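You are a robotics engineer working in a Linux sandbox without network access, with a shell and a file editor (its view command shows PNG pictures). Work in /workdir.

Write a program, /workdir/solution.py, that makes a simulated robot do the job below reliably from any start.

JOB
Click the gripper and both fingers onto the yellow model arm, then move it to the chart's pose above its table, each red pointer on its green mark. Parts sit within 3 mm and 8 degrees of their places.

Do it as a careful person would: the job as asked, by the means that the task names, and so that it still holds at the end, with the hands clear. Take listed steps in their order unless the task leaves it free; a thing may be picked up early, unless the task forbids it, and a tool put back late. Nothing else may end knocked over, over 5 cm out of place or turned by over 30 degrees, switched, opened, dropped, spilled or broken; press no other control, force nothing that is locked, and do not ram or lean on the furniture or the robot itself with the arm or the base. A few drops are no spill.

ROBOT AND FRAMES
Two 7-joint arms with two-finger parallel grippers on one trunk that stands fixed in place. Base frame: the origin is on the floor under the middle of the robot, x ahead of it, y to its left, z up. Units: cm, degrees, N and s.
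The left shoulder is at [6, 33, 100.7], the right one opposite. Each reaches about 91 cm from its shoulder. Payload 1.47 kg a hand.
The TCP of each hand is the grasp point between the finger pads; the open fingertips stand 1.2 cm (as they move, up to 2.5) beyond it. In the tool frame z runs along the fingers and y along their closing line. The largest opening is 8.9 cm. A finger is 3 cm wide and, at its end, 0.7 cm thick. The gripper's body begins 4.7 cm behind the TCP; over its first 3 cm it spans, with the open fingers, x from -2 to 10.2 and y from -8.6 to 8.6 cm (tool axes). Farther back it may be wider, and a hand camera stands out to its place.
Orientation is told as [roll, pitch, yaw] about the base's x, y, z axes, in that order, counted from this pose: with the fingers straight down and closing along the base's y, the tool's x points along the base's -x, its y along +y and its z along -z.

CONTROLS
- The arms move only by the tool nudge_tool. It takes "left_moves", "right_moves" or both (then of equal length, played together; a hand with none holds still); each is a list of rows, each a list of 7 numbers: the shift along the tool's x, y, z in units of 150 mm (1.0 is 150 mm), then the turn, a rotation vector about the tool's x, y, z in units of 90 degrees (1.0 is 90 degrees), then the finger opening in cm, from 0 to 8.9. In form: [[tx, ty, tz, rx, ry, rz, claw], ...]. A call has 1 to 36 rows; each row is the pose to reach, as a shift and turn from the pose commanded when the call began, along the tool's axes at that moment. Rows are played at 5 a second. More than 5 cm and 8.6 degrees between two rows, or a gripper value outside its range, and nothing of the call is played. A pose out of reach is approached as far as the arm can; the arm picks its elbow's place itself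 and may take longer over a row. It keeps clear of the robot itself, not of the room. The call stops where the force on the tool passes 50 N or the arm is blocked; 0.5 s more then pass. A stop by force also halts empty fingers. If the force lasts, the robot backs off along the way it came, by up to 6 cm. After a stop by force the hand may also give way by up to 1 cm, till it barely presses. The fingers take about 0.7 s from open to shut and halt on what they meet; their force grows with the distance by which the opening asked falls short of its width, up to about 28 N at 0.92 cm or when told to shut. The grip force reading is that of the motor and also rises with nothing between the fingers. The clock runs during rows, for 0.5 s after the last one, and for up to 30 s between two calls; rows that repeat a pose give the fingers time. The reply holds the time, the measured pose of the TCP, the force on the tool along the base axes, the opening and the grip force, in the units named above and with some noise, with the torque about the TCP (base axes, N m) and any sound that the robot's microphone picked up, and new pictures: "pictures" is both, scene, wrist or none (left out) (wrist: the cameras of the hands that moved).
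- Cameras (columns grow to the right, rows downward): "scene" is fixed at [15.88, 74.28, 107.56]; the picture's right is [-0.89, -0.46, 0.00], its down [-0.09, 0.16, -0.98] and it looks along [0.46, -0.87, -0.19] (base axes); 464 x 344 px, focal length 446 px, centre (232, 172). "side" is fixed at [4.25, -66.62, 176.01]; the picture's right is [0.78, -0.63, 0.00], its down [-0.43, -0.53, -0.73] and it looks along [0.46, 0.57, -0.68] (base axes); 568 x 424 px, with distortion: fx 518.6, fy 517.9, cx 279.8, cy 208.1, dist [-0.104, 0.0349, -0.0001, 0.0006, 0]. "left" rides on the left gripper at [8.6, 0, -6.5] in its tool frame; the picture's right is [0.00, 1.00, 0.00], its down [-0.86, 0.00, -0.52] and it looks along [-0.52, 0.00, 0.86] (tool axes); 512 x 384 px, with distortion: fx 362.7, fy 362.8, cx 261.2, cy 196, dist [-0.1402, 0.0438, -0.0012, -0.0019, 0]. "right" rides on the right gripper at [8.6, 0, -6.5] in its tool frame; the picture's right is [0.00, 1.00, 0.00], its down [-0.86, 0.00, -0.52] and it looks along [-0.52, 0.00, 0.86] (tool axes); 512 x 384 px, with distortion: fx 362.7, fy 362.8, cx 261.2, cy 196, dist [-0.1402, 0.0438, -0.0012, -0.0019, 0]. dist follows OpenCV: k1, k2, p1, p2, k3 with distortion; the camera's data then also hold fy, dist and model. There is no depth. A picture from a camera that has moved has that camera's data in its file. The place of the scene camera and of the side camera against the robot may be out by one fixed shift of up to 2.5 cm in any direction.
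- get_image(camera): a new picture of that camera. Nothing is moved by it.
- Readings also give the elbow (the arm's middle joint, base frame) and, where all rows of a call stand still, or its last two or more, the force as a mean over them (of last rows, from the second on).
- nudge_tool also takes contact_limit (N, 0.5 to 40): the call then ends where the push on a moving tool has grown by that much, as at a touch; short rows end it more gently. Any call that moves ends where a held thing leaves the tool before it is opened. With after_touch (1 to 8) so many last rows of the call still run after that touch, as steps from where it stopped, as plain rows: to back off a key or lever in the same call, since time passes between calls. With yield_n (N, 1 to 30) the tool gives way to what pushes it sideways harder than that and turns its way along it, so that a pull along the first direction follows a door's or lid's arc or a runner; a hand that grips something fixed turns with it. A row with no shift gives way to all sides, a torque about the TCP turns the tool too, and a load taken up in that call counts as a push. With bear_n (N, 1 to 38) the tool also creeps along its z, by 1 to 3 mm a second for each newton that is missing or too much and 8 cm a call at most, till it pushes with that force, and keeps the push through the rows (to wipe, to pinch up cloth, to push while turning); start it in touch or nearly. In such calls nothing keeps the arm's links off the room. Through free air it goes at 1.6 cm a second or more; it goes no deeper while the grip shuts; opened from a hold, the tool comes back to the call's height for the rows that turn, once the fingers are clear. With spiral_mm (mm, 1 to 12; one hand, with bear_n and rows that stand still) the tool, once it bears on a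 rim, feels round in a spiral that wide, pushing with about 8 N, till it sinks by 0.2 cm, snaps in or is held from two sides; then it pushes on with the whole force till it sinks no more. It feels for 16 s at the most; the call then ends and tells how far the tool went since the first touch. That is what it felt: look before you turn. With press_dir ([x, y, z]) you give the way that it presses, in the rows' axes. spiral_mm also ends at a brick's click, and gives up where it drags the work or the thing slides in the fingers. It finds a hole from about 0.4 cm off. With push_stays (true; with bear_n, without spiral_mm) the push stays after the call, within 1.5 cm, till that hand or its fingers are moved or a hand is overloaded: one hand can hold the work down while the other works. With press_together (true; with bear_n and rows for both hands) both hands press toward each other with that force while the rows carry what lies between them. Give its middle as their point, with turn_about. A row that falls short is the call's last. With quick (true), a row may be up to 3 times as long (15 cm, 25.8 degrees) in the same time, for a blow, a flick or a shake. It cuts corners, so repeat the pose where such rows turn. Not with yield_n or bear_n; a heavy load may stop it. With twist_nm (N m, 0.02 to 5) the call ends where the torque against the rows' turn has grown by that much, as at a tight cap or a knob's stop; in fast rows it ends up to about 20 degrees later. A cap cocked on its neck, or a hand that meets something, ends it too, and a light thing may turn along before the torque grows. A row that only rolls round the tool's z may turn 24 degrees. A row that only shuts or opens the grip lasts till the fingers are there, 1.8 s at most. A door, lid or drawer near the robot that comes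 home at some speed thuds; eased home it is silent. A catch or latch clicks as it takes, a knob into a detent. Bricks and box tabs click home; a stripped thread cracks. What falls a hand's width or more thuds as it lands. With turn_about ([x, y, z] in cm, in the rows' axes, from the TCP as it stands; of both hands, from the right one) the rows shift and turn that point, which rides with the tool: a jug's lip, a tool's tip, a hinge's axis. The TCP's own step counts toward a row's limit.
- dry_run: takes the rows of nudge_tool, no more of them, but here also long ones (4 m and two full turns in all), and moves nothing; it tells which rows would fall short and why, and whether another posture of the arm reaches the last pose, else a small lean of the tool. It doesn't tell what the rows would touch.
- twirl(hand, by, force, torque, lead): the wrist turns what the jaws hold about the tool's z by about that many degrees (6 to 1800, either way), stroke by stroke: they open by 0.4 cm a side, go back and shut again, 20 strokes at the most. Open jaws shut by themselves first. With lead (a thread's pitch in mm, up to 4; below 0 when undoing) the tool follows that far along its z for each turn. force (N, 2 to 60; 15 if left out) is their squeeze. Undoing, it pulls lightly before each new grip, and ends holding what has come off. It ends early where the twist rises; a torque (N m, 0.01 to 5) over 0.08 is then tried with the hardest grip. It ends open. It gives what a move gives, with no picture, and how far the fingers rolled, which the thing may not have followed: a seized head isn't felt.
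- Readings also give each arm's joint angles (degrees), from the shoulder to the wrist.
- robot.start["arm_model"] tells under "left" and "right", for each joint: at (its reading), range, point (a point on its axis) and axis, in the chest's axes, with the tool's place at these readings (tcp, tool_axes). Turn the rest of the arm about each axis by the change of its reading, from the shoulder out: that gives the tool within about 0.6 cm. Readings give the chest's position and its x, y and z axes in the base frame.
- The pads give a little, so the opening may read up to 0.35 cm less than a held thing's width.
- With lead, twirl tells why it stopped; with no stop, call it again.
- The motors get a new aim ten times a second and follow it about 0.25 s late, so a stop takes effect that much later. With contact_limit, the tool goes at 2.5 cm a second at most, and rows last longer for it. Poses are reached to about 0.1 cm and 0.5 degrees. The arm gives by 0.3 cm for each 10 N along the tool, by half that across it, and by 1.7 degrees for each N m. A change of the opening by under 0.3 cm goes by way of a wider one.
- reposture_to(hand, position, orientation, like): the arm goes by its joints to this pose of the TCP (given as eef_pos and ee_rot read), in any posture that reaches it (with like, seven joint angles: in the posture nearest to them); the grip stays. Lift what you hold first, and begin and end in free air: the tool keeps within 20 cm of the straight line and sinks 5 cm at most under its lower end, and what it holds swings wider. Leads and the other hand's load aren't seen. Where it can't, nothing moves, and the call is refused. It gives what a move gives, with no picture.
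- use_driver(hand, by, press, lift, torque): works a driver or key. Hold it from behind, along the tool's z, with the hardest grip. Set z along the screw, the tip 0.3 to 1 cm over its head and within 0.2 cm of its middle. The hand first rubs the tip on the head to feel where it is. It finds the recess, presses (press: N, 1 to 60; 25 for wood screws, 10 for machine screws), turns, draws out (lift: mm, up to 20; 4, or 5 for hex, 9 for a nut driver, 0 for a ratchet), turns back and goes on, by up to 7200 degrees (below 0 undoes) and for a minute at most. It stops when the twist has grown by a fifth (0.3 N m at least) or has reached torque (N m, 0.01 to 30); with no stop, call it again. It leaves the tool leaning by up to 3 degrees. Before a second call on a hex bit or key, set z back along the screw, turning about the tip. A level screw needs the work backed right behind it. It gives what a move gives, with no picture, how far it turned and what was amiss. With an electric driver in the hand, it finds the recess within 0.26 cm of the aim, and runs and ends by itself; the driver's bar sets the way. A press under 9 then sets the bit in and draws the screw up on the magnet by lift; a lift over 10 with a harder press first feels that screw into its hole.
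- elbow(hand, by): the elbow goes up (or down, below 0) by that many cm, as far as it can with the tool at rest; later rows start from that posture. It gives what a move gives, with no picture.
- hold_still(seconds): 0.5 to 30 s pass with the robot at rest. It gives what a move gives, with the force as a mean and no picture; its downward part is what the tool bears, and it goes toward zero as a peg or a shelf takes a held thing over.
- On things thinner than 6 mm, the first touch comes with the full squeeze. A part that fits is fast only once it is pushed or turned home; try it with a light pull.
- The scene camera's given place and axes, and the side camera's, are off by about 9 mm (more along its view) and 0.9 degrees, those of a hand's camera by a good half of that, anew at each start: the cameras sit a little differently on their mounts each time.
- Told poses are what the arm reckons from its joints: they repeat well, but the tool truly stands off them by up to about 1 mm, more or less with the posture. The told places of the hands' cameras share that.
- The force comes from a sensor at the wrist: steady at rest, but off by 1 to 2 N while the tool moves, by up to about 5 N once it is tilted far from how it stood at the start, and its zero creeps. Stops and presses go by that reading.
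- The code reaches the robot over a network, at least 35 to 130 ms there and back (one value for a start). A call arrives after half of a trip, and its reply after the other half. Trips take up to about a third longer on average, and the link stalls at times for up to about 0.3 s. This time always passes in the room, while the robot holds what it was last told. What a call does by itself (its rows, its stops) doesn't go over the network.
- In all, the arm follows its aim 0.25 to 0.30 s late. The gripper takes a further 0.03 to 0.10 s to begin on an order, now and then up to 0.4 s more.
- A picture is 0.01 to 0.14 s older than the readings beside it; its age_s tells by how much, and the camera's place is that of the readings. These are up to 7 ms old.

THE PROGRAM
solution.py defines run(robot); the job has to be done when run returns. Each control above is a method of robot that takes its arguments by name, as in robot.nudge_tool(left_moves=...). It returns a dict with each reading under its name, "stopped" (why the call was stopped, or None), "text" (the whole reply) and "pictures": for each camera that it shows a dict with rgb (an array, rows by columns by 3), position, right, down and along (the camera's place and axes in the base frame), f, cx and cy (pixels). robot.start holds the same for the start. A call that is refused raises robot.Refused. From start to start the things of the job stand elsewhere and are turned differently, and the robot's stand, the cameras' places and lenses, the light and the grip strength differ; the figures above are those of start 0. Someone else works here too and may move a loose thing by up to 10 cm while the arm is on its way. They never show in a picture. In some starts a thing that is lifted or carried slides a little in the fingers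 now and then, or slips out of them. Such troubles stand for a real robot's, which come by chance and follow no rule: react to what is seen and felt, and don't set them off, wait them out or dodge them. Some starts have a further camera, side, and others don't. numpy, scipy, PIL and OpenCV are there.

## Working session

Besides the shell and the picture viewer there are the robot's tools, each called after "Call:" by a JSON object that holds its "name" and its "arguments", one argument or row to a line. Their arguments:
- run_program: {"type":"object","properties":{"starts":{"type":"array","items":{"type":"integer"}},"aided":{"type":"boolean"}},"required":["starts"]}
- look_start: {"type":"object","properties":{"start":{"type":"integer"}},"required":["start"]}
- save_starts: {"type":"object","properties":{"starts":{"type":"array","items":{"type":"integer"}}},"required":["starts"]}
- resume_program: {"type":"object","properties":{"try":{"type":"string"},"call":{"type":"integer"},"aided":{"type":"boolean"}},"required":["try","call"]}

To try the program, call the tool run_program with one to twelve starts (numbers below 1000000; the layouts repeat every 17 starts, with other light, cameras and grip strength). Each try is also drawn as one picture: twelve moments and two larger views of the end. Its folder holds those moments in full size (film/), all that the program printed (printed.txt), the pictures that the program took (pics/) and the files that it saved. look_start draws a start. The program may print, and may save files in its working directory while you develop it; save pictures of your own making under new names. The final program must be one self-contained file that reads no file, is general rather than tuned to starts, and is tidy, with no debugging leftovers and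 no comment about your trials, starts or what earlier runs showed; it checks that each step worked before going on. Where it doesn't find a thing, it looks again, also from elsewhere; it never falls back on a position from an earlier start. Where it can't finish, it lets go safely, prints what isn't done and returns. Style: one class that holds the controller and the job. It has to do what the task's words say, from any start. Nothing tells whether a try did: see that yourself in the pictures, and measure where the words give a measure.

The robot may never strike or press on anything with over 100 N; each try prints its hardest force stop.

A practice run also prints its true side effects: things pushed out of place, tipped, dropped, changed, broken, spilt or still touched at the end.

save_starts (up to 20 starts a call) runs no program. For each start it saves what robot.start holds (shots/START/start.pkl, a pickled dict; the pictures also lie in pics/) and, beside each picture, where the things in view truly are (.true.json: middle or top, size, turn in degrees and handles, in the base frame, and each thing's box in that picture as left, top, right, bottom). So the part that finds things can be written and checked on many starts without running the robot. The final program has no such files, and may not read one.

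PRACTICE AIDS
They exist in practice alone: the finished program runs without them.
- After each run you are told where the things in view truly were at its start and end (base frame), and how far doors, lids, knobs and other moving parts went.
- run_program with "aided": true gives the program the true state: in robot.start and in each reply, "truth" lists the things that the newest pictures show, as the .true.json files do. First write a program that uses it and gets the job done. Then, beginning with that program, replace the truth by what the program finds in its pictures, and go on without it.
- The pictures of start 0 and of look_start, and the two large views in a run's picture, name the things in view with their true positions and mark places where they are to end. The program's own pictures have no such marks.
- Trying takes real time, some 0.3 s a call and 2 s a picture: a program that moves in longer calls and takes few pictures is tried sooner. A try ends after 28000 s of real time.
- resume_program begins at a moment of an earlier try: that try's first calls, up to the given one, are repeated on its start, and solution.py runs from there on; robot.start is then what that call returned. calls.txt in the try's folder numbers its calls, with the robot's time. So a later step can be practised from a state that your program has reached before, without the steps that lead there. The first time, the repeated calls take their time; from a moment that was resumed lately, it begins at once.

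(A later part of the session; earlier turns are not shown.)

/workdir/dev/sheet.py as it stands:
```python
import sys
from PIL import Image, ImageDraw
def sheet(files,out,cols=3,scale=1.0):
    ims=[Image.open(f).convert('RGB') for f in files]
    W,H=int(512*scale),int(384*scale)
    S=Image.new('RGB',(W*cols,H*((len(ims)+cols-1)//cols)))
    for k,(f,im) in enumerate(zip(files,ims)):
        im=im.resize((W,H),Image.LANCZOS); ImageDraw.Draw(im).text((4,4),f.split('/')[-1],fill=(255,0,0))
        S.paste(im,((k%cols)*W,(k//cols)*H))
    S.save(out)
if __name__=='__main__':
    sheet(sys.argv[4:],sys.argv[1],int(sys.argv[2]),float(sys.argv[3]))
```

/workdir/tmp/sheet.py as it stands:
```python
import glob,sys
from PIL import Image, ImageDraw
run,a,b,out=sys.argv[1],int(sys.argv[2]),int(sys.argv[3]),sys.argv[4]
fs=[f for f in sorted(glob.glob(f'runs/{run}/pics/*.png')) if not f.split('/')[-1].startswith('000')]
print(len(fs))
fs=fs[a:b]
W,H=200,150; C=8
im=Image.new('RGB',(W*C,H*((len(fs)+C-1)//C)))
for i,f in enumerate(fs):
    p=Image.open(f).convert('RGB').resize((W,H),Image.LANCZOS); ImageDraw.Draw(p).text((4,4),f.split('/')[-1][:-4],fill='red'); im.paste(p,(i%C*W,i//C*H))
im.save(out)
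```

Call:
{"name": "run_program", "arguments": {
  "starts": [96,97,98,99,100,101,102,103,104,105,106,107]
}}

```text
start 96: the program ran to its end; ended at 285 s after 165 calls; force stops 0; side effects: none; picture: runs/036_start96/film.png
truly, at the start (base frame, cm): model gripper middle [45.2, -36.0, 75.2], turned -58.0 degrees; model finger middle [48.2, -30.6, 75.9], turned -43.0 degrees; model finger middle [67.6, 2.4, 75.9], turned 100.0 degrees; model forearm middle [64.1, -4.4, 92.2], turned to 120.0 degrees (shut 0.0, open 120.0); model arm flange middle [65.5, -10.3, 98.5], turned to 0.0 degrees (shut -30.0, open 150.0); model arm wrist middle [65.5, -10.3, 96.2], turned to -60.0 degrees (shut -90.0, open 120.0); model arm boom middle [63.1, -6.1, 86.3], turned to -60.0 degrees (shut -60.0, open 60.0); parts block middle [57.7, 5.0, 74.9], turned -90.0 degrees; model arm turret middle [66.8, -9.6, 81.9], turned to 30.0 degrees (shut -120.0, open 120.0); red hose plug middle [46.4, 25.3, 74.7], turned -7.0 degrees; black hose plug middle [57.2, 26.3, 74.7], turned -7.0 degrees; yellow hose plug middle [53.6, 32.8, 74.7], turned -7.0 degrees
truly, at the end (base frame, cm): model gripper middle [56.5, -24.9, 89.3], turned 150.0 degrees; model finger middle [55.3, -24.3, 86.9], turned -33.0 degrees; model finger middle [57.6, -25.6, 86.9], turned 150.0 degrees
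truly, parts that move: model forearm turns from 0 (shut) to 120 (open) degrees: 120 at the start, 59.8 to 120 on the way, 59.9 at the end; model arm flange turns from -30 (shut) to 150 (open) degrees: 0 at the start, -0.1 to 90 on the way, 90 at the end; model arm wrist turns from -90 (shut) to 120 (open) degrees: -60 at the start, -60.4 to 89.6 on the way, 89.6 at the end; model arm boom turns from -60 (shut) to 60 (open) degrees: -60 at the start, -60 to 29.9 on the way, 29.9 at the end; model arm turret turns from -120 (shut) to 120 (open) degrees: 30 at the start, -30.1 to 30 on the way, -30.1 at the end
Done: parts mounted, all pointers on their marks.

start 97: the program ran to its end; ended at 230 s after 149 calls; force stops 0; side effects: none; picture: runs/036_start97/film.png
truly, at the start (base frame, cm): model gripper middle [55.3, -30.7, 75.2], turned 48.0 degrees; model finger middle [63.8, 13.7, 75.9], turned 3.0 degrees; model finger middle [60.9, 7.6, 75.9], turned 59.0 degrees; model arm flange middle [55.5, -5.3, 98.5], turned to 0.0 degrees (shut -30.0, open 150.0); model arm wrist middle [55.5, -5.3, 96.2], turned to -60.0 degrees (shut -90.0, open 120.0); model forearm middle [54.1, 0.6, 92.2], turned to 120.0 degrees (shut 0.0, open 120.0); model arm boom middle [53.1, -1.1, 86.3], turned to -60.0 degrees (shut -60.0, open 60.0); model arm turret middle [56.8, -4.6, 81.9], turned to 30.0 degrees (shut -120.0, open 120.0); parts block middle [47.7, 10.0, 74.9], turned -90.0 degrees; red hose plug middle [36.4, 30.3, 74.7], turned -7.0 degrees; model arm chart middle [75.6, -24.7, 87.3], turned -100.0 degrees; black hose plug middle [47.2, 31.3, 74.7], turned -7.0 degrees
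truly, at the end (base frame, cm): model gripper middle [46.6, -19.8, 89.3], turned 149.0 degrees; model finger middle [45.5, -19.1, 86.9], turned -120.0 degrees; model finger middle [47.7, -20.5, 86.9], turned 149.0 degrees; blue hose plug middle [40.0, 41.8, 74.7], turned -7.0 degrees; model arm wrist middle [46.6, -19.8, 93.3], turned to 90.2 degrees (shut -90.0, open 120.0)
truly, parts that move: model arm flange turns from -30 (shut) to 150 (open) degrees: 0 at the start, 0 to 90 on the way, 90 at the end; model arm wrist turns from -90 (shut) to 120 (open) degrees: -60 at the start, -60 to 90.3 on the way, 90.2 at the end; model forearm turns from 0 (shut) to 120 (open) degrees: 120 at the start, 60.4 to 120 on the way, 60.4 at the end; model arm boom turns from -60 (shut) to 60 (open) degrees: -60 at the start, -60 to 29.5 on the way, 29.5 at the end; model arm turret turns from -120 (shut) to 120 (open) degrees: 30 at the start, -29.9 to 30 on the way, -29.9 at the end
Done: parts mounted, all pointers on their marks.

start 98: the program ran to its end; ended at 335 s after 226 calls; force stops 0; side effects: none; picture: runs/036_start98/film.png
truly, at the start (base frame, cm): model gripper middle [54.6, -26.5, 75.2], turned -143.0 degrees; model finger middle [33.7, -9.5, 75.9], turned -166.0 degrees; model finger middle [51.2, -10.6, 76.9], turned -37.0 degrees; model arm flange middle [55.5, -0.3, 98.5], turned to 0.0 degrees (shut -30.0, open 150.0); model arm wrist middle [55.5, -0.3, 96.2], turned to -60.0 degrees (shut -90.0, open 120.0); model forearm middle [54.1, 5.6, 92.2], turned to 120.0 degrees (shut 0.0, open 120.0); model arm boom middle [53.1, 3.9, 86.3], turned to -60.0 degrees (shut -60.0, open 60.0); model arm turret middle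 [56.8, 0.4, 81.9], turned to 30.0 degrees (shut -120.0, open 120.0); parts block middle [47.7, 15.0, 74.9], turned -90.0 degrees; model arm chart middle [73.4, -31.9, 87.3], turned -100.0 degrees
truly, at the end (base frame, cm): model gripper middle [46.5, -14.9, 89.2], turned -29.0 degrees; model finger middle [45.4, -14.3, 86.9], turned 151.0 degrees; model finger middle [47.7, -15.6, 86.9], turned -28.0 degrees; blue hose plug middle [40.0, 46.8, 74.7], turned -7.0 degrees; red hose plug middle [36.4, 35.3, 74.7], turned -7.0 degrees; yellow hose plug middle [43.6, 42.8, 74.7], turned -7.0 degrees
truly, parts that move: model arm flange turns from -30 (shut) to 150 (open) degrees: 0 at the start, -0.4 to 90.2 on the way, 90 at the end; model arm wrist turns from -90 (shut) to 120 (open) degrees: -60 at the start, -61.4 to 89.9 on the way, 89.9 at the end; model forearm turns from 0 (shut) to 120 (open) degrees: 120 at the start, 59.9 to 120 on the way, 59.9 at the end; model arm boom turns from -60 (shut) to 60 (open) degrees: -60 at the start, -60 to 30 on the way, 30 at the end; model arm turret turns from -120 (shut) to 120 (open) degrees: 30 at the start, -30 to 30 on the way, -30 at the end
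Done: parts mounted, all pointers on their marks.

start 99: the program ran to its end; ended at 228 s after 148 calls; force stops 0; side effects: none; picture: runs/036_start99/film.png
truly, at the start (base frame, cm): model gripper middle [43.7, -32.7, 75.2], turned -49.0 degrees; model finger middle [36.1, -1.5, 75.9], turned 12.0 degrees; model finger middle [53.7, -10.2, 76.9], turned 116.0 degrees; model arm flange middle [55.5, -0.3, 98.5], turned to 0.0 degrees (shut -30.0, open 150.0); model arm wrist middle [55.5, -0.3, 96.2], turned to -60.0 degrees (shut -90.0, open 120.0); model forearm middle [54.1, 5.6, 92.2], turned to 120.0 degrees (shut 0.0, open 120.0); model arm boom middle [53.1, 3.9, 86.3], turned to -60.0 degrees (shut -60.0, open 60.0); model arm turret middle [56.8, 0.4, 81.9], turned to 30.0 degrees (shut -120.0, open 120.0); parts block middle [47.7, 15.0, 74.9], turned -90.0 degrees; model arm chart middle [74.5, -27.9, 87.3], turned -103.0 degrees; red hose plug middle [36.4, 35.3, 74.7], turned -7.0 degrees; black hose plug middle [47.2, 36.3, 74.7], turned -7.0 degrees
truly, at the end (base frame, cm): model gripper middle [46.5, -14.9, 89.2], turned -30.0 degrees; model finger middle [45.4, -14.2, 86.8], turned -120.0 degrees; model finger middle [47.6, -15.5, 86.8], turned 150.0 degrees; blue hose plug middle [40.0, 46.8, 74.7], turned -7.0 degrees; red hose plug middle [36.4, 35.3, 74.7], turned -7.0 degrees; yellow hose plug middle [43.6, 42.8, 74.7], turned -7.0 degrees
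truly, parts that move: model arm flange turns from -30 (shut) to 150 (open) degrees: 0 at the start, -0.2 to 90 on the way, 90 at the end; model arm wrist turns from -90 (shut) to 120 (open) degrees: -60 at the start, -60.4 to 89.4 on the way, 89.4 at the end; model forearm turns from 0 (shut) to 120 (open) degrees: 120 at the start, 60.4 to 120 on the way, 60.4 at the end; model arm boom turns from -60 (shut) to 60 (open) degrees: -60 at the start, -60 to 30 on the way, 30 at the end; model arm turret turns from -120 (shut) to 120 (open) degrees: 30 at the start, -30.1 to 30 on the way, -30.1 at the end
Done: parts mounted, all pointers on their marks.

start 100: the program ran to its end; ended at 229 s after 151 calls; force stops 0; side effects: none; picture: runs/036_start100/film.png
truly, at the start (base frame, cm): model gripper middle [40.0, -2.1, 75.2], turned -3.0 degrees; model finger middle [44.2, 5.7, 75.9], turned -49.0 degrees; model finger middle [54.9, 26.0, 75.9], turned -150.0 degrees; model forearm middle [59.1, 10.6, 92.2], turned to 120.0 degrees (shut 0.0, open 120.0); model arm flange middle [60.5, 4.7, 98.5], turned to 0.0 degrees (shut -30.0, open 150.0); model arm boom middle [58.1, 8.9, 86.3], turned to -60.0 degrees (shut -60.0, open 60.0); model arm wrist middle [60.5, 4.7, 96.2], turned to -60.0 degrees (shut -90.0, open 120.0); parts block middle [52.7, 20.0, 74.9], turned -90.0 degrees; black hose plug middle [52.2, 41.3, 74.7], turned -7.0 degrees; red hose plug middle [41.4, 40.3, 74.7], turned -7.0 degrees; model arm turret middle [61.8, 5.4, 81.9], turned to 30.0 degrees (shut -120.0, open 120.0); yellow hose plug middle [48.6, 47.8, 74.7], turned -7.0 degrees; green hose plug middle [55.8, 50.8, 74.7], turned -7.0 degrees;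 blue hose plug middle [45.0, 51.8, 74.7], turned -7.0 degrees; model arm chart middle [83.6, -17.8, 87.3], turned -92.0 degrees
truly, at the end (base frame, cm): model gripper middle [51.5, -9.8, 89.4], turned 149.0 degrees; model finger middle [52.6, -10.5, 87.1], turned -121.0 degrees; model finger middle [50.4, -9.1, 87.1], turned 149.0 degrees; red hose plug middle [41.4, 40.3, 74.7], turned -7.0 degrees
truly, parts that move: model forearm turns from 0 (shut) to 120 (open) degrees: 120 at the start, 60 to 120 on the way, 60 at the end; model arm flange turns from -30 (shut) to 150 (open) degrees: 0 at the start, -0.1 to 90 on the way, 90 at the end; model arm boom turns from -60 (shut) to 60 (open) degrees: -60 at the start, -60 to 29.4 on the way, 29.4 at the end; model arm wrist turns from -90 (shut) to 120 (open) degrees: -60 at the start, -60 to 90.3 on the way, 90.3 at the end; model arm turret turns from -120 (shut) to 120 (open) degrees: 30 at the start, -30.1 to 30 on the way, -30.1 at the end
Done: parts mounted, all pointers on their marks.

start 101: the program ran to its end; ended at 292 s after 190 calls; force stops 0; side effects: none; picture: runs/036_start101/film.png
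truly, at the start (base frame, cm): model gripper middle [47.8, -20.4, 75.2], turned 22.0 degrees; model finger middle [58.6, 0.2, 76.9], turned -96.0 degrees; model finger middle [58.0, 24.1, 74.6], turned -61.0 degrees; model forearm middle [59.1, 15.6, 92.2], turned to 120.0 degrees (shut 0.0, open 120.0); model arm flange middle [60.5, 9.7, 98.5], turned to 0.0 degrees (shut -30.0, open 150.0); model arm wrist middle [60.5, 9.7, 96.2], turned to -60.0 degrees (shut -90.0, open 120.0); model arm boom middle [58.1, 13.9, 86.3], turned to -60.0 degrees (shut -60.0, open 60.0); parts block middle [49.8, 24.2, 74.9], turned -82.0 degrees; model arm turret middle [61.8, 10.4, 81.9], turned to 30.0 degrees (shut -120.0, open 120.0); red hose plug middle [41.4, 45.3, 74.7], turned -7.0 degrees; black hose plug middle [52.2, 46.3, 74.7], turned -7.0 degrees
truly, at the end (base frame, cm): model gripper middle [51.6, -4.8, 89.2], turned 151.0 degrees; model finger middle [52.8, -5.5, 86.8], turned -30.0 degrees; model finger middle [50.5, -4.2, 86.8], turned -119.0 degrees
truly, parts that move: model forearm turns from 0 (shut) to 120 (open) degrees: 120 at the start, 61.1 to 120 on the way, 61.1 at the end; model arm flange turns from -30 (shut) to 150 (open) degrees: 0 at the start, 0 to 90 on the way, 90 at the end; model arm wrist turns from -90 (shut) to 120 (open) degrees: -60 at the start, -60.4 to 89.4 on the way, 89.4 at the end; model arm boom turns from -60 (shut) to 60 (open) degrees: -60 at the start, -60 to 29.5 on the way, 29.5 at the end; model arm turret turns from -120 (shut) to 120 (open) degrees: 30 at the start, -29.8 to 30 on the way, -29.8 at the end
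Done: parts mounted, all pointers on their marks.

start 102: the program ran to its end; ended at 268 s after 184 calls; force stops 0; side effects: none; picture: runs/036_start102/film.png
truly, at the start (base frame, cm): model gripper middle [45.7, -7.4, 75.2], turned -105.0 degrees; model finger middle [75.9, 25.9, 75.9], turned -60.0 degrees; model finger middle [48.7, 8.4, 75.9], turned 123.0 degrees; model arm flange middle [65.5, 4.7, 98.5], turned to 0.0 degrees (shut -30.0, open 150.0); model arm wrist middle [65.5, 4.7, 96.2], turned to -60.0 degrees (shut -90.0, open 120.0); model forearm middle [64.1, 10.6, 92.2], turned to 120.0 degrees (shut 0.0, open 120.0); model arm boom middle [63.1, 8.9, 86.3], turned to -60.0 degrees (shut -60.0, open 60.0); model arm turret middle [66.8, 5.4, 81.9], turned to 30.0 degrees (shut -120.0, open 120.0); parts block middle [57.7, 20.0, 74.9], turned -90.0 degrees; red hose plug middle [46.4, 40.3, 74.7], turned -7.0 degrees; black hose plug middle [57.2, 41.3, 74.7], turned -7.0 degrees; model arm chart middle [84.5, -14.8, 87.3], turned -101.0 degrees
truly, at the end (base frame, cm): model gripper middle [56.6, -9.9, 89.3], turned -30.0 degrees; model finger middle [55.4, -9.3, 86.9], turned 60.0 degrees; model finger middle [57.7, -10.6, 86.9], turned -120.0 degrees
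truly, parts that move: model arm flange turns from -30 (shut) to 150 (open) degrees: 0 at the start, -0.1 to 90.1 on the way, 90 at the end; model arm wrist turns from -90 (shut) to 120 (open) degrees: -60 at the start, -60.2 to 89.8 on the way, 89.8 at the end; model forearm turns from 0 (shut) to 120 (open) degrees: 120 at the start, 60 to 120 on the way, 60 at the end; model arm boom turns from -60 (shut) to 60 (open) degrees: -60 at the start, -60 to 29.9 on the way, 29.9 at the end; model arm turret turns from -120 (shut) to 120 (open) degrees: 30 at the start, -29.8 to 30 on the way, -29.8 at the end
Done: parts mounted, all pointers on their marks.

start 103: the program ran to its end; ended at 249 s after 168 calls; force stops 0; side effects: none; picture: runs/036_start103/film.png
truly, at the start (base frame, cm): model gripper middle [29.0, -4.3, 75.2], turned -146.0 degrees; model finger middle [25.6, 8.9, 75.9], turned -30.0 degrees; model finger middle [37.4, 8.9, 76.9], turned 103.0 degrees; model forearm middle [44.1, 25.6, 92.2], turned to 120.0 degrees (shut 0.0, open 120.0); model arm flange middle [45.5, 19.7, 98.5], turned to 0.0 degrees (shut -30.0, open 150.0); model arm wrist middle [45.5, 19.7, 96.2], turned to -60.0 degrees (shut -90.0, open 120.0); model arm boom middle [43.1, 23.9, 86.3], turned to -60.0 degrees (shut -60.0, open 60.0); model arm turret middle [46.8, 20.4, 81.9], turned to 30.0 degrees (shut -120.0, open 120.0); parts block middle [37.7, 35.0, 74.9], turned -90.0 degrees; red hose plug middle [26.4, 55.3, 74.7], turned -7.0 degrees; green hose plug middle [40.8, 65.8, 74.7], turned -7.0 degrees; yellow hose plug middle [33.6, 62.8, 74.7], turned -7.0 degrees; model arm chart middle [70.1, -4.8, 87.3], turned -99.0 degrees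; blue hose plug middle [30.0, 66.8, 74.7], turned -7.0 degrees
truly, at the end (base frame, cm): model gripper middle [36.6, 5.2, 89.2], turned -30.0 degrees; model finger middle [35.4, 5.8, 86.8], turned -30.0 degrees; model finger middle [37.7, 4.5, 86.8], turned 150.0 degrees; red hose plug middle [26.4, 55.3, 74.7], turned -7.0 degrees; yellow hose plug middle [33.6, 62.8, 74.7], turned -7.0 degrees; blue hose plug middle [30.0, 66.8, 74.7], turned -7.0 degrees; parts block middle [37.7, 35.0, 74.9], turned -90.0 degrees; green hose plug middle [40.8, 65.8, 74.7], turned -7.0 degrees
truly, parts that move: model forearm turns from 0 (shut) to 120 (open) degrees: 120 at the start, 60.1 to 120 on the way, 60.4 at the end; model arm flange turns from -30 (shut) to 150 (open) degrees: 0 at the start, -0.1 to 90 on the way, 90 at the end; model arm wrist turns from -90 (shut) to 120 (open) degrees: -60 at the start, -60.2 to 90 on the way, 90 at the end; model arm boom turns from -60 (shut) to 60 (open) degrees: -60 at the start, -60 to 29.9 on the way, 29.9 at the end; model arm turret turns from -120 (shut) to 120 (open) degrees: 30 at the start, -30 to 30 on the way, -30 at the end
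Done: parts mounted, all pointers on their marks.

start 104: the program ran to its end; ended at 244 s after 154 calls; force stops 0; side effects: none; picture: runs/036_start104/film.png
truly, at the start (base frame, cm): model gripper middle [47.1, -7.7, 75.2], turned -74.0 degrees; model finger middle [58.5, -5.4, 76.9], turned -58.0 degrees; model finger middle [48.9, -13.1, 75.9], turned -95.0 degrees; model forearm middle [64.1, 0.6, 92.2], turned to 120.0 degrees (shut 0.0, open 120.0); model arm flange middle [65.5, -5.3, 98.5], turned to 0.0 degrees (shut -30.0, open 150.0); model arm wrist middle [65.5, -5.3, 96.2], turned to -60.0 degrees (shut -90.0, open 120.0); model arm boom middle [63.1, -1.1, 86.3], turned to -60.0 degrees (shut -60.0, open 60.0); parts block middle [57.7, 10.0, 74.9], turned -90.0 degrees; model arm turret middle [66.8, -4.6, 81.9], turned to 30.0 degrees (shut -120.0, open 120.0); red hose plug middle [46.4, 30.3, 74.7], turned -7.0 degrees; black hose plug middle [57.2, 31.3, 74.7], turned -7.0 degrees; yellow hose plug middle [53.6, 37.8, 74.7], turned -7.0 degrees; blue hose plug middle [50.0, 41.8, 74.7], turned -7.0 degrees
truly, at the end (base frame, cm): model gripper middle [56.5, -19.8, 89.2], turned -30.0 degrees; model finger middle [57.6, -20.5, 86.9], turned 60.0 degrees; model finger middle [55.4, -19.2, 86.9], turned 59.0 degrees
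truly, parts that move: model forearm turns from 0 (shut) to 120 (open) degrees: 120 at the start, 60.2 to 120 on the way, 60.3 at the end; model arm flange turns from -30 (shut) to 150 (open) degrees: 0 at the start, 0 to 90 on the way, 90 at the end; model arm wrist turns from -90 (shut) to 120 (open) degrees: -60 at the start, -60.3 to 89.6 on the way, 89.6 at the end; model arm boom turns from -60 (shut) to 60 (open) degrees: -60 at the start, -60 to 29.8 on the way, 29.8 at the end; model arm turret turns from -120 (shut) to 120 (open) degrees: 30 at the start, -30.2 to 30 on the way, -30.2 at the end
Done: parts mounted, all pointers on their marks.

start 105: the program ran to its end; ended at 244 s after 157 calls; force stops 0; side effects: none; picture: runs/036_start105/film.png
truly, at the start (base frame, cm): model gripper middle [50.4, -16.1, 75.2], turned 95.0 degrees; model finger middle [39.9, -0.8, 75.9], turned 6.0 degrees; model finger middle [54.1, 12.9, 76.9], turned 150.0 degrees; model arm flange middle [55.5, 19.7, 98.5], turned to 0.0 degrees (shut -30.0, open 150.0); model arm wrist middle [55.5, 19.7, 96.2], turned to -60.0 degrees (shut -90.0, open 120.0); model forearm middle [54.1, 25.6, 92.2], turned to 120.0 degrees (shut 0.0, open 120.0); model arm boom middle [53.1, 23.9, 86.3], turned to -60.0 degrees (shut -60.0, open 60.0); model arm turret middle [56.8, 20.4, 81.9], turned to 30.0 degrees (shut -120.0, open 120.0); parts block middle [47.7, 35.0, 74.9], turned -90.0 degrees; model arm chart middle [77.5, -7.8, 87.3], turned -76.0 degrees
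truly, at the end (base frame, cm): model gripper middle [46.6, 5.1, 89.2], turned 150.0 degrees; model finger middle [45.5, 5.8, 86.8], turned 151.0 degrees; model finger middle [47.8, 4.5, 86.8], turned 151.0 degrees; red hose plug middle [36.4, 55.3, 74.7], turned -7.0 degrees; blue hose plug middle [40.0, 66.8, 74.7], turned -7.0 degrees
truly, parts that move: model arm flange turns from -30 (shut) to 150 (open) degrees: 0 at the start, 0 to 90 on the way, 90 at the end; model arm wrist turns from -90 (shut) to 120 (open) degrees: -60 at the start, -60.8 to 89.8 on the way, 89.8 at the end; model forearm turns from 0 (shut) to 120 (open) degrees: 120 at the start, 60.5 to 120 on the way, 60.5 at the end; model arm boom turns from -60 (shut) to 60 (open) degrees: -60 at the start, -60 to 29.8 on the way, 29.8 at the end; model arm turret turns from -120 (shut) to 120 (open) degrees: 30 at the start, -29.7 to 30 on the way, -29.7 at the end
Done: parts mounted, all pointers on their marks.

start 106: the program ran to its end; ended at 245 s after 161 calls; force stops 0; side effects: none; picture: runs/036_start106/film.png
truly, at the start (base frame, cm): model gripper middle [51.7, -20.5, 75.2], turned 115.0 degrees; model finger middle [39.9, 4.7, 76.9], turned -179.0 degrees; model finger middle [49.9, 20.1, 75.9], turned 55.0 degrees; model forearm middle [44.1, 15.6, 92.2], turned to 120.0 degrees (shut 0.0, open 120.0); model arm flange middle [45.5, 9.7, 98.5], turned to 0.0 degrees (shut -30.0, open 150.0); model arm wrist middle [45.5, 9.7, 96.2], turned to -60.0 degrees (shut -90.0, open 120.0); model arm boom middle [43.1, 13.9, 86.3], turned to -60.0 degrees (shut -60.0, open 60.0); model arm turret middle [46.8, 10.4, 81.9], turned to 30.0 degrees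 (shut -120.0, open 120.0); parts block middle [37.7, 25.0, 74.9], turned -90.0 degrees; model arm chart middle [69.8, -17.1, 87.3], turned -87.0 degrees; black hose plug middle [37.2, 46.3, 74.7], turned -7.0 degrees
truly, at the end (base frame, cm): model gripper middle [36.5, -4.8, 89.4], turned 149.0 degrees; model finger middle [37.6, -5.5, 87.0], turned 58.0 degrees; model finger middle [35.4, -4.1, 87.0], turned -31.0 degrees; red hose plug middle [26.4, 45.3, 74.7], turned -7.0 degrees; yellow hose plug middle [33.6, 52.8, 74.7], turned -7.0 degrees; black hose plug middle [37.2, 46.3, 74.7], turned -7.0 degrees; green hose plug middle [40.8, 55.8, 74.7], turned -7.0 degrees
truly, parts that move: model forearm turns from 0 (shut) to 120 (open) degrees: 120 at the start, 60.1 to 120 on the way, 60.1 at the end; model arm flange turns from -30 (shut) to 150 (open) degrees: 0 at the start, -0.1 to 90 on the way, 90 at the end; model arm wrist turns from -90 (shut) to 120 (open) degrees: -60 at the start, -60 to 90.2 on the way, 90.2 at the end; model arm boom turns from -60 (shut) to 60 (open) degrees: -60 at the start, -60 to 29.4 on the way, 29.4 at the end; model arm turret turns from -120 (shut) to 120 (open) degrees: 30 at the start, -30.1 to 30 on the way, -30.1 at the end
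Done: parts mounted, all pointers on their marks.

start 107: the program ran to its end; ended at 225 s after 151 calls; force stops 0; side effects: none; picture: runs/036_start107/film.png
truly, at the start (base frame, cm): model gripper middle [42.8, -3.5, 75.2], turned -10.0 degrees; model finger middle [43.5, 2.6, 75.9], turned 105.0 degrees; model finger middle [45.3, 17.6, 75.9], turned 139.0 degrees; model arm flange middle [60.5, -0.3, 98.5], turned to 0.0 degrees (shut -30.0, open 150.0); model arm wrist middle [60.5, -0.3, 96.2], turned to -60.0 degrees (shut -90.0, open 120.0); model forearm middle [59.1, 5.6, 92.2], turned to 120.0 degrees (shut 0.0, open 120.0); model arm boom middle [58.1, 3.9, 86.3], turned to -60.0 degrees (shut -60.0, open 60.0); model arm turret middle [61.8, 0.4, 81.9], turned to 30.0 degrees (shut -120.0, open 120.0); parts block middle [52.7, 15.0, 74.9], turned -90.0 degrees; red hose plug middle [41.4, 35.3, 74.7], turned -7.0 degrees; black hose plug middle [52.2, 36.3, 74.7], turned -7.0 degrees
truly, at the end (base frame, cm): model gripper middle [51.6, -14.8, 89.2], turned 150.0 degrees; model finger middle [52.7, -15.5, 86.9], turned 150.0 degrees; model finger middle [50.4, -14.2, 86.9], turned -29.0 degrees
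truly, parts that move: model arm flange turns from -30 (shut) to 150 (open) degrees: 0 at the start, -0.1 to 90 on the way, 90 at the end; model arm wrist turns from -90 (shut) to 120 (open) degrees: -60 at the start, -60.1 to 90 on the way, 90 at the end; model forearm turns from 0 (shut) to 120 (open) degrees: 120 at the start, 60.4 to 120 on the way, 60.4 at the end; model arm boom turns from -60 (shut) to 60 (open) degrees: -60 at the start, -60 to 29.8 on the way, 29.8 at the end; model arm turret turns from -120 (shut) to 120 (open) degrees: 30 at the start, -30 to 30 on the way, -30 at the end
Done: parts mounted, all pointers on their marks.
```

```bash
cd /workdir; cmp solution.py tmp/clean_036.py && echo same; for d in runs/036_start*; do echo -n "$d: "; ls $d/pics/*.png | grep -v "/000_" | wc -l; done; python3 tmp/sheet.py 036_start98 10 200 tmp/s98.png
```

```text
same
runs/036_start100: 26
runs/036_start101: 31
runs/036_start102: 31
runs/036_start103: 26
runs/036_start104: 27
runs/036_start105: 26
runs/036_start106: 27
runs/036_start107: 26
runs/036_start96: 26
runs/036_start97: 26
runs/036_start98: 41
runs/036_start99: 26
41
```

View /workdir/tmp/s98.png

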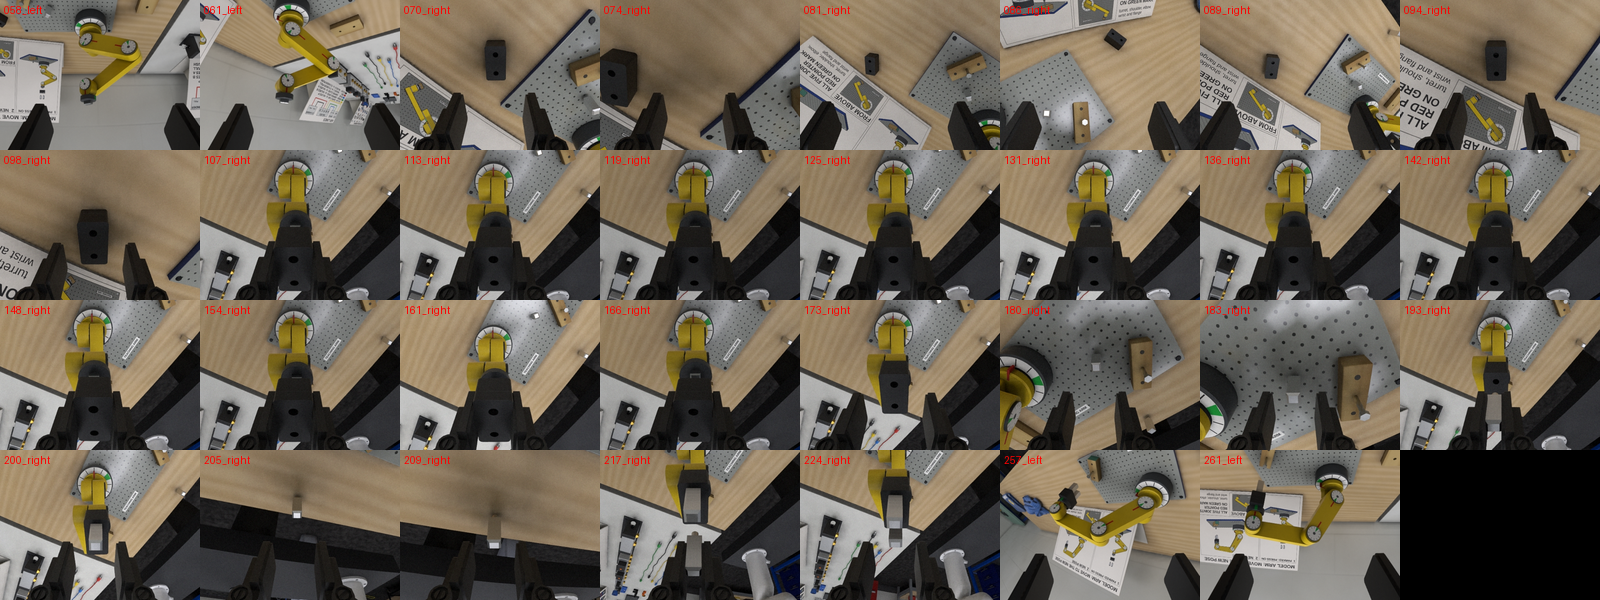

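Call:
{"name": "run_program", "arguments": {
  "starts": [108,109,110,111,112,118,119]
}}

```text
start 108: the program ran to its end; ended at 237 s after 144 calls; force stops 0; side effects: none; picture: runs/037_start108/film.png
truly, at the start (base frame, cm): model gripper middle [35.5, 2.7, 75.2], turned -94.0 degrees; model finger middle [38.0, 9.2, 75.9], turned -27.0 degrees; model finger middle [56.0, -2.5, 76.9], turned 153.0 degrees; model arm flange middle [55.5, 4.7, 98.5], turned to 0.0 degrees (shut -30.0, open 150.0); model arm wrist middle [55.5, 4.7, 96.2], turned to -60.0 degrees (shut -90.0, open 120.0); model forearm middle [54.1, 10.6, 92.2], turned to 120.0 degrees (shut 0.0, open 120.0); model arm boom middle [53.1, 8.9, 86.3], turned to -60.0 degrees (shut -60.0, open 60.0); model arm turret middle [56.8, 5.4, 81.9], turned to 30.0 degrees (shut -120.0, open 120.0); parts block middle [47.7, 20.0, 74.9], turned -90.0 degrees; red hose plug middle [36.4, 40.3, 74.7], turned -7.0 degrees
truly, at the end (base frame, cm): model gripper middle [46.5, -9.9, 89.1], turned -30.0 degrees; model finger middle [45.4, -9.2, 86.8], turned -120.0 degrees; model finger middle [47.7, -10.5, 86.8], turned 149.0 degrees; red hose plug middle [36.4, 40.3, 74.7], turned -7.0 degrees; yellow hose plug middle [43.6, 47.8, 74.7], turned -7.0 degrees
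truly, parts that move: model arm flange turns from -30 (shut) to 150 (open) degrees: 0 at the start, -0.3 to 90 on the way, 90 at the end; model arm wrist turns from -90 (shut) to 120 (open) degrees: -60 at the start, -60.4 to 89.2 on the way, 89.2 at the end; model forearm turns from 0 (shut) to 120 (open) degrees: 120 at the start, 60.7 to 120 on the way, 60.7 at the end; model arm boom turns from -60 (shut) to 60 (open) degrees: -60 at the start, -60 to 29.9 on the way, 29.9 at the end; model arm turret turns from -120 (shut) to 120 (open) degrees: 30 at the start, -30 to 30 on the way, -30 at the end
Done: parts mounted, all pointers on their marks.

start 109: the program ran to its end; ended at 232 s after 151 calls; force stops 0; side effects: none; picture: runs/037_start109/film.png
truly, at the start (base frame, cm): model gripper middle [36.4, -31.2, 75.2], turned 81.0 degrees; model finger middle [40.3, 4.9, 75.9], turned -71.0 degrees; model finger middle [37.9, -21.4, 75.9], turned -179.0 degrees; model arm flange middle [55.5, -5.3, 98.5], turned to 0.0 degrees (shut -30.0, open 150.0); model forearm middle [54.1, 0.6, 92.2], turned to 120.0 degrees (shut 0.0, open 120.0); model arm wrist middle [55.5, -5.3, 96.2], turned to -60.0 degrees (shut -90.0, open 120.0); model arm boom middle [53.1, -1.1, 86.3], turned to -60.0 degrees (shut -60.0, open 60.0); model arm turret middle [56.8, -4.6, 81.9], turned to 30.0 degrees (shut -120.0, open 120.0); parts block middle [47.7, 10.0, 74.9], turned -90.0 degrees; red hose plug middle [36.4, 30.3, 74.7], turned -7.0 degrees; black hose plug middle [47.2, 31.3, 74.7], turned -7.0 degrees
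truly, at the end (base frame, cm): model gripper middle [46.7, -19.9, 89.3], turned 150.0 degrees; model finger middle [47.8, -20.5, 86.9], turned -29.0 degrees; model finger middle [45.5, -19.2, 86.9], turned 60.0 degrees; model arm wrist middle [46.7, -19.9, 93.3], turned to 89.9 degrees (shut -90.0, open 120.0)
truly, parts that move: model arm flange turns from -30 (shut) to 150 (open) degrees: 0 at the start, -0.1 to 90 on the way, 90 at the end; model forearm turns from 0 (shut) to 120 (open) degrees: 120 at the start, 60.3 to 120 on the way, 60.3 at the end; model arm wrist turns from -90 (shut) to 120 (open) degrees: -60 at the start, -60.5 to 89.9 on the way, 89.9 at the end; model arm boom turns from -60 (shut) to 60 (open) degrees: -60 at the start, -60 to 29.6 on the way, 29.6 at the end; model arm turret turns from -120 (shut) to 120 (open) degrees: 30 at the start, -29.7 to 30 on the way, -29.7 at the end
Done: parts mounted, all pointers on their marks.

start 110: the program ran to its end; ended at 270 s after 184 calls; force stops 0; side effects: none; picture: runs/037_start110/film.png
truly, at the start (base frame, cm): model gripper middle [48.1, -24.6, 75.2], turned 83.0 degrees; model finger middle [56.1, 3.4, 76.9], turned 36.0 degrees; model finger middle [60.2, 7.4, 76.9], turned 8.0 degrees; model arm flange middle [65.5, 9.7, 98.5], turned to 0.0 degrees (shut -30.0, open 150.0); model arm wrist middle [65.5, 9.7, 96.2], turned to -60.0 degrees (shut -90.0, open 120.0); model forearm middle [64.1, 15.6, 92.2], turned to 120.0 degrees (shut 0.0, open 120.0); model arm boom middle [63.1, 13.9, 86.3], turned to -60.0 degrees (shut -60.0, open 60.0); model arm turret middle [66.8, 10.4, 81.9], turned to 30.0 degrees (shut -120.0, open 120.0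); parts block middle [57.7, 25.0, 74.9], turned -90.0 degrees
truly, at the end (base frame, cm): model gripper middle [56.6, -4.9, 89.2], turned 149.0 degrees; model finger middle [57.7, -5.6, 86.9], turned -120.0 degrees; model finger middle [55.5, -4.3, 86.9], turned -31.0 degrees
truly, parts that move: model arm flange turns from -30 (shut) to 150 (open) degrees: 0 at the start, -0.1 to 90 on the way, 90 at the end; model arm wrist turns from -90 (shut) to 120 (open) degrees: -60 at the start, -60.2 to 90.1 on the way, 90.1 at the end; model forearm turns from 0 (shut) to 120 (open) degrees: 120 at the start, 59.9 to 120 on the way, 59.9 at the end; model arm boom turns from -60 (shut) to 60 (open) degrees: -60 at the start, -60 to 30.1 on the way, 30.1 at the end; model arm turret turns from -120 (shut) to 120 (open) degrees: 30 at the start, -29.8 to 30.1 on the way, -29.8 at the end
Done: parts mounted, all pointers on their marks.

start 111: the program ran to its end; ended at 268 s after 161 calls; force stops 0; side effects: none; picture: runs/037_start111/film.png
truly, at the start (base frame, cm): model gripper middle [52.9, -41.4, 75.2], turned 10.0 degrees; model finger middle [47.5, 0.2, 75.9], turned -32.0 degrees; model finger middle [42.7, -18.1, 75.9], turned 21.0 degrees; model arm flange middle [65.5, -5.3, 98.5], turned to 0.0 degrees (shut -30.0, open 150.0); model forearm middle [64.1, 0.6, 92.2], turned to 120.0 degrees (shut 0.0, open 120.0); model arm wrist middle [65.5, -5.3, 96.2], turned to -60.0 degrees (shut -90.0, open 120.0); model arm boom middle [63.1, -1.1, 86.3], turned to -60.0 degrees (shut -60.0, open 60.0); parts block middle [57.7, 10.0, 74.9], turned -90.0 degrees; model arm turret middle [66.8, -4.6, 81.9], turned to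 30.0 degrees (shut -120.0, open 120.0); red hose plug middle [46.4, 30.3, 74.7], turned -7.0 degrees
truly, at the end (base frame, cm): model gripper middle [56.5, -19.8, 89.3], turned 150.0 degrees; model finger middle [57.6, -20.5, 86.9], turned -30.0 degrees; model finger middle [55.4, -19.2, 86.9], turned -120.0 degrees
truly, parts that move: model arm flange turns from -30 (shut) to 150 (open) degrees: 0 at the start, -0.1 to 90 on the way, 90 at the end; model forearm turns from 0 (shut) to 120 (open) degrees: 120 at the start, 60 to 120 on the way, 60.1 at the end; model arm wrist turns from -90 (shut) to 120 (open) degrees: -60 at the start, -60.3 to 89.9 on the way, 89.7 at the end; model arm boom turns from -60 (shut) to 60 (open) degrees: -60 at the start, -60 to 29.8 on the way, 29.8 at the end; model arm turret turns from -120 (shut) to 120 (open) degrees: 30 at the start, -30.2 to 30 on the way, -30.2 at the end
Done: parts mounted, all pointers on their marks.

start 112: the program ran to its end; ended at 272 s after 169 calls; force stops 0; side effects: none; picture: runs/037_start112/film.png
truly, at the start (base frame, cm): model gripper middle [67.0, -12.9, 75.2], turned -5.0 degrees; model finger middle [63.4, 18.4, 75.9], turned 60.0 degrees; model finger middle [52.3, 5.7, 76.9], turned 146.0 degrees; model forearm middle [59.1, 15.6, 92.2], turned to 120.0 degrees (shut 0.0, open 120.0); model arm flange middle [60.5, 9.7, 98.5], turned to 0.0 degrees (shut -30.0, open 150.0); model arm wrist middle [60.5, 9.7, 96.2], turned to -60.0 degrees (shut -90.0, open 120.0); model arm boom middle [58.1, 13.9, 86.3], turned to -60.0 degrees (shut -60.0, open 60.0); model arm turret middle [61.8, 10.4, 81.9], turned to 30.0 degrees (shut -120.0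, open 120.0); parts block middle [52.7, 25.0, 74.9], turned -90.0 degrees; red hose plug middle [41.4, 45.3, 74.7], turned -7.0 degrees; black hose plug middle [52.2, 46.3, 74.7], turned -7.0 degrees
truly, at the end (base frame, cm): model gripper middle [51.6, -4.8, 89.1], turned -30.0 degrees; model finger middle [52.7, -5.5, 86.7], turned 150.0 degrees; model finger middle [50.5, -4.2, 86.7], turned 150.0 degrees
truly, parts that move: model forearm turns from 0 (shut) to 120 (open) degrees: 120 at the start, 61 to 120 on the way, 61 at the end; model arm flange turns from -30 (shut) to 150 (open) degrees: 0 at the start, -0.2 to 90 on the way, 90 at the end; model arm wrist turns from -90 (shut) to 120 (open) degrees: -60 at the start, -60.2 to 89.4 on the way, 89.4 at the end; model arm boom turns from -60 (shut) to 60 (open) degrees: -60 at the start, -60 to 29.8 on the way, 29.8 at the end; model arm turret turns from -120 (shut) to 120 (open) degrees: 30 at the start, -30 to 30.1 on the way, -30 at the end
Done: parts mounted, all pointers on their marks.

start 118: the program ran to its end; ended at 562 s after 372 calls; force stops 0; side effects: none; picture: runs/037_start118/film.png
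truly, at the start (base frame, cm): model gripper middle [47.8, -20.4, 75.2], turned 22.0 degrees; model finger middle [58.6, 0.2, 76.9], turned -96.0 degrees; model finger middle [57.9, 24.2, 74.6], turned -61.0 degrees; model forearm middle [59.1, 15.6, 92.2], turned to 120.0 degrees (shut 0.0, open 120.0); model arm flange middle [60.5, 9.7, 98.5], turned to 0.0 degrees (shut -30.0, open 150.0); model arm wrist middle [60.5, 9.7, 96.2], turned to -60.0 degrees (shut -90.0, open 120.0); model arm boom middle [58.1, 13.9, 86.3], turned to -60.0 degrees (shut -60.0, open 60.0); parts block middle [49.8, 24.2, 74.9], turned -82.0 degrees; model arm turret middle [61.8, 10.4, 81.9], turned to 30.0 degrees (shut -120.0, open 120.0); red hose plug middle [41.4, 45.3, 74.7], turned -7.0 degrees; black hose plug middle [52.2, 46.3, 74.7], turned -7.0 degrees; yellow hose plug middle [48.6, 52.8, 74.7], turned -7.0 degrees
truly, at the end (base frame, cm): model gripper middle [51.6, -4.9, 89.2], turned 150.0 degrees; model finger middle [50.5, -4.2, 86.8], turned 147.0 degrees; model finger middle [52.7, -5.5, 86.8], turned -29.0 degrees; red hose plug middle [41.4, 45.3, 74.7], turned -7.0 degrees; blue hose plug middle [45.0, 56.8, 74.7], turned -7.0 degrees
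truly, parts that move: model forearm turns from 0 (shut) to 120 (open) degrees: 120 at the start, 60.4 to 120 on the way, 60.4 at the end; model arm flange turns from -30 (shut) to 150 (open) degrees: 0 at the start, 0 to 90.3 on the way, 90 at the end; model arm wrist turns from -90 (shut) to 120 (open) degrees: -60 at the start, -71.1 to 89.7 on the way, 89.7 at the end; model arm boom turns from -60 (shut) to 60 (open) degrees: -60 at the start, -60 to 29.8 on the way, 29.8 at the end; model arm turret turns from -120 (shut) to 120 (open) degrees: 30 at the start, -29.9 to 30.2 on the way, -29.8 at the end
Done: parts mounted, all pointers on their marks.

start 119: the program ran to its end; ended at 306 s after 190 calls; force stops 0; side effects: none; picture: runs/037_start119/film.png
truly, at the start (base frame, cm): model gripper middle [45.7, -7.4, 75.2], turned -105.0 degrees; model finger middle [75.9, 25.9, 75.9], turned -60.0 degrees; model finger middle [48.7, 8.4, 75.9], turned 123.0 degrees; model arm flange middle [65.5, 4.7, 98.5], turned to 0.0 degrees (shut -30.0, open 150.0); model arm wrist middle [65.5, 4.7, 96.2], turned to -60.0 degrees (shut -90.0, open 120.0); blue hose plug middle [50.0, 51.8, 74.7], turned -7.0 degrees; model forearm middle [64.1, 10.6, 92.2], turned to 120.0 degrees (shut 0.0, open 120.0); model arm boom middle [63.1, 8.9, 86.3], turned to -60.0 degrees (shut -60.0, open 60.0); yellow hose plug middle [53.6, 47.8, 74.7], turned -7.0 degrees; red hose plug middle [46.4, 40.3, 74.7], turned -7.0 degrees; model arm turret middle [66.8, 5.4, 81.9], turned to 30.0 degrees (shut -120.0, open 120.0); green hose plug middle [60.8, 50.8, 74.7], turned -7.0 degrees; black hose plug middle [57.2, 41.3, 74.7], turned -7.0 degrees
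truly, at the end (base frame, cm): model gripper middle [56.6, -9.9, 89.1], turned -29.0 degrees; model finger middle [55.5, -9.3, 86.7], turned 155.0 degrees; model finger middle [57.7, -10.5, 86.7], turned -119.0 degrees
truly, parts that move: model arm flange turns from -30 (shut) to 150 (open) degrees: 0 at the start, -3.6 to 90 on the way, 90 at the end; model arm wrist turns from -90 (shut) to 120 (open) degrees: -60 at the start, -60.2 to 89.6 on the way, 89.6 at the end; model forearm turns from 0 (shut) to 120 (open) degrees: 120 at the start, 60.7 to 120 on the way, 60.7 at the end; model arm boom turns from -60 (shut) to 60 (open) degrees: -60 at the start, -60 to 30 on the way, 30 at the end; model arm turret turns from -120 (shut) to 120 (open) degrees: 30 at the start, -29.8 to 30 on the way, -29.8 at the end
Done: parts mounted, all pointers on their marks.
```

```bash
cd /workdir; cmp solution.py tmp/clean_036.py && echo same; ls runs/037_start118; ls runs/037_start118/pics | wc -l; cat runs/037_start118/printed.txt | head -50; cat tmp/sheet.py
```

```text
same
calls.txt
film
film.png
pics
printed.txt
solution.py
128
Done: parts mounted, all pointers on their marks.
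import glob,sys
from PIL import Image, ImageDraw
run,a,b,out=sys.argv[1],int(sys.argv[2]),int(sys.argv[3]),sys.argv[4]
fs=[f for f in sorted(glob.glob(f'runs/{run}/pics/*.png')) if not f.split('/')[-1].startswith('000')]
print(len(fs))
fs=fs[a:b]
W,H=200,150; C=8
im=Image.new('RGB',(W*C,H*((len(fs)+C-1)//C)))
for i,f in enumerate(fs):
    p=Image.open(f).convert('RGB').resize((W,H),Image.LANCZOS); ImageDraw.Draw(p).text((4,4),f.split('/')[-1][:-4],fill='red'); im.paste(p,(i%C*W,i//C*H))
im.save(out)
```

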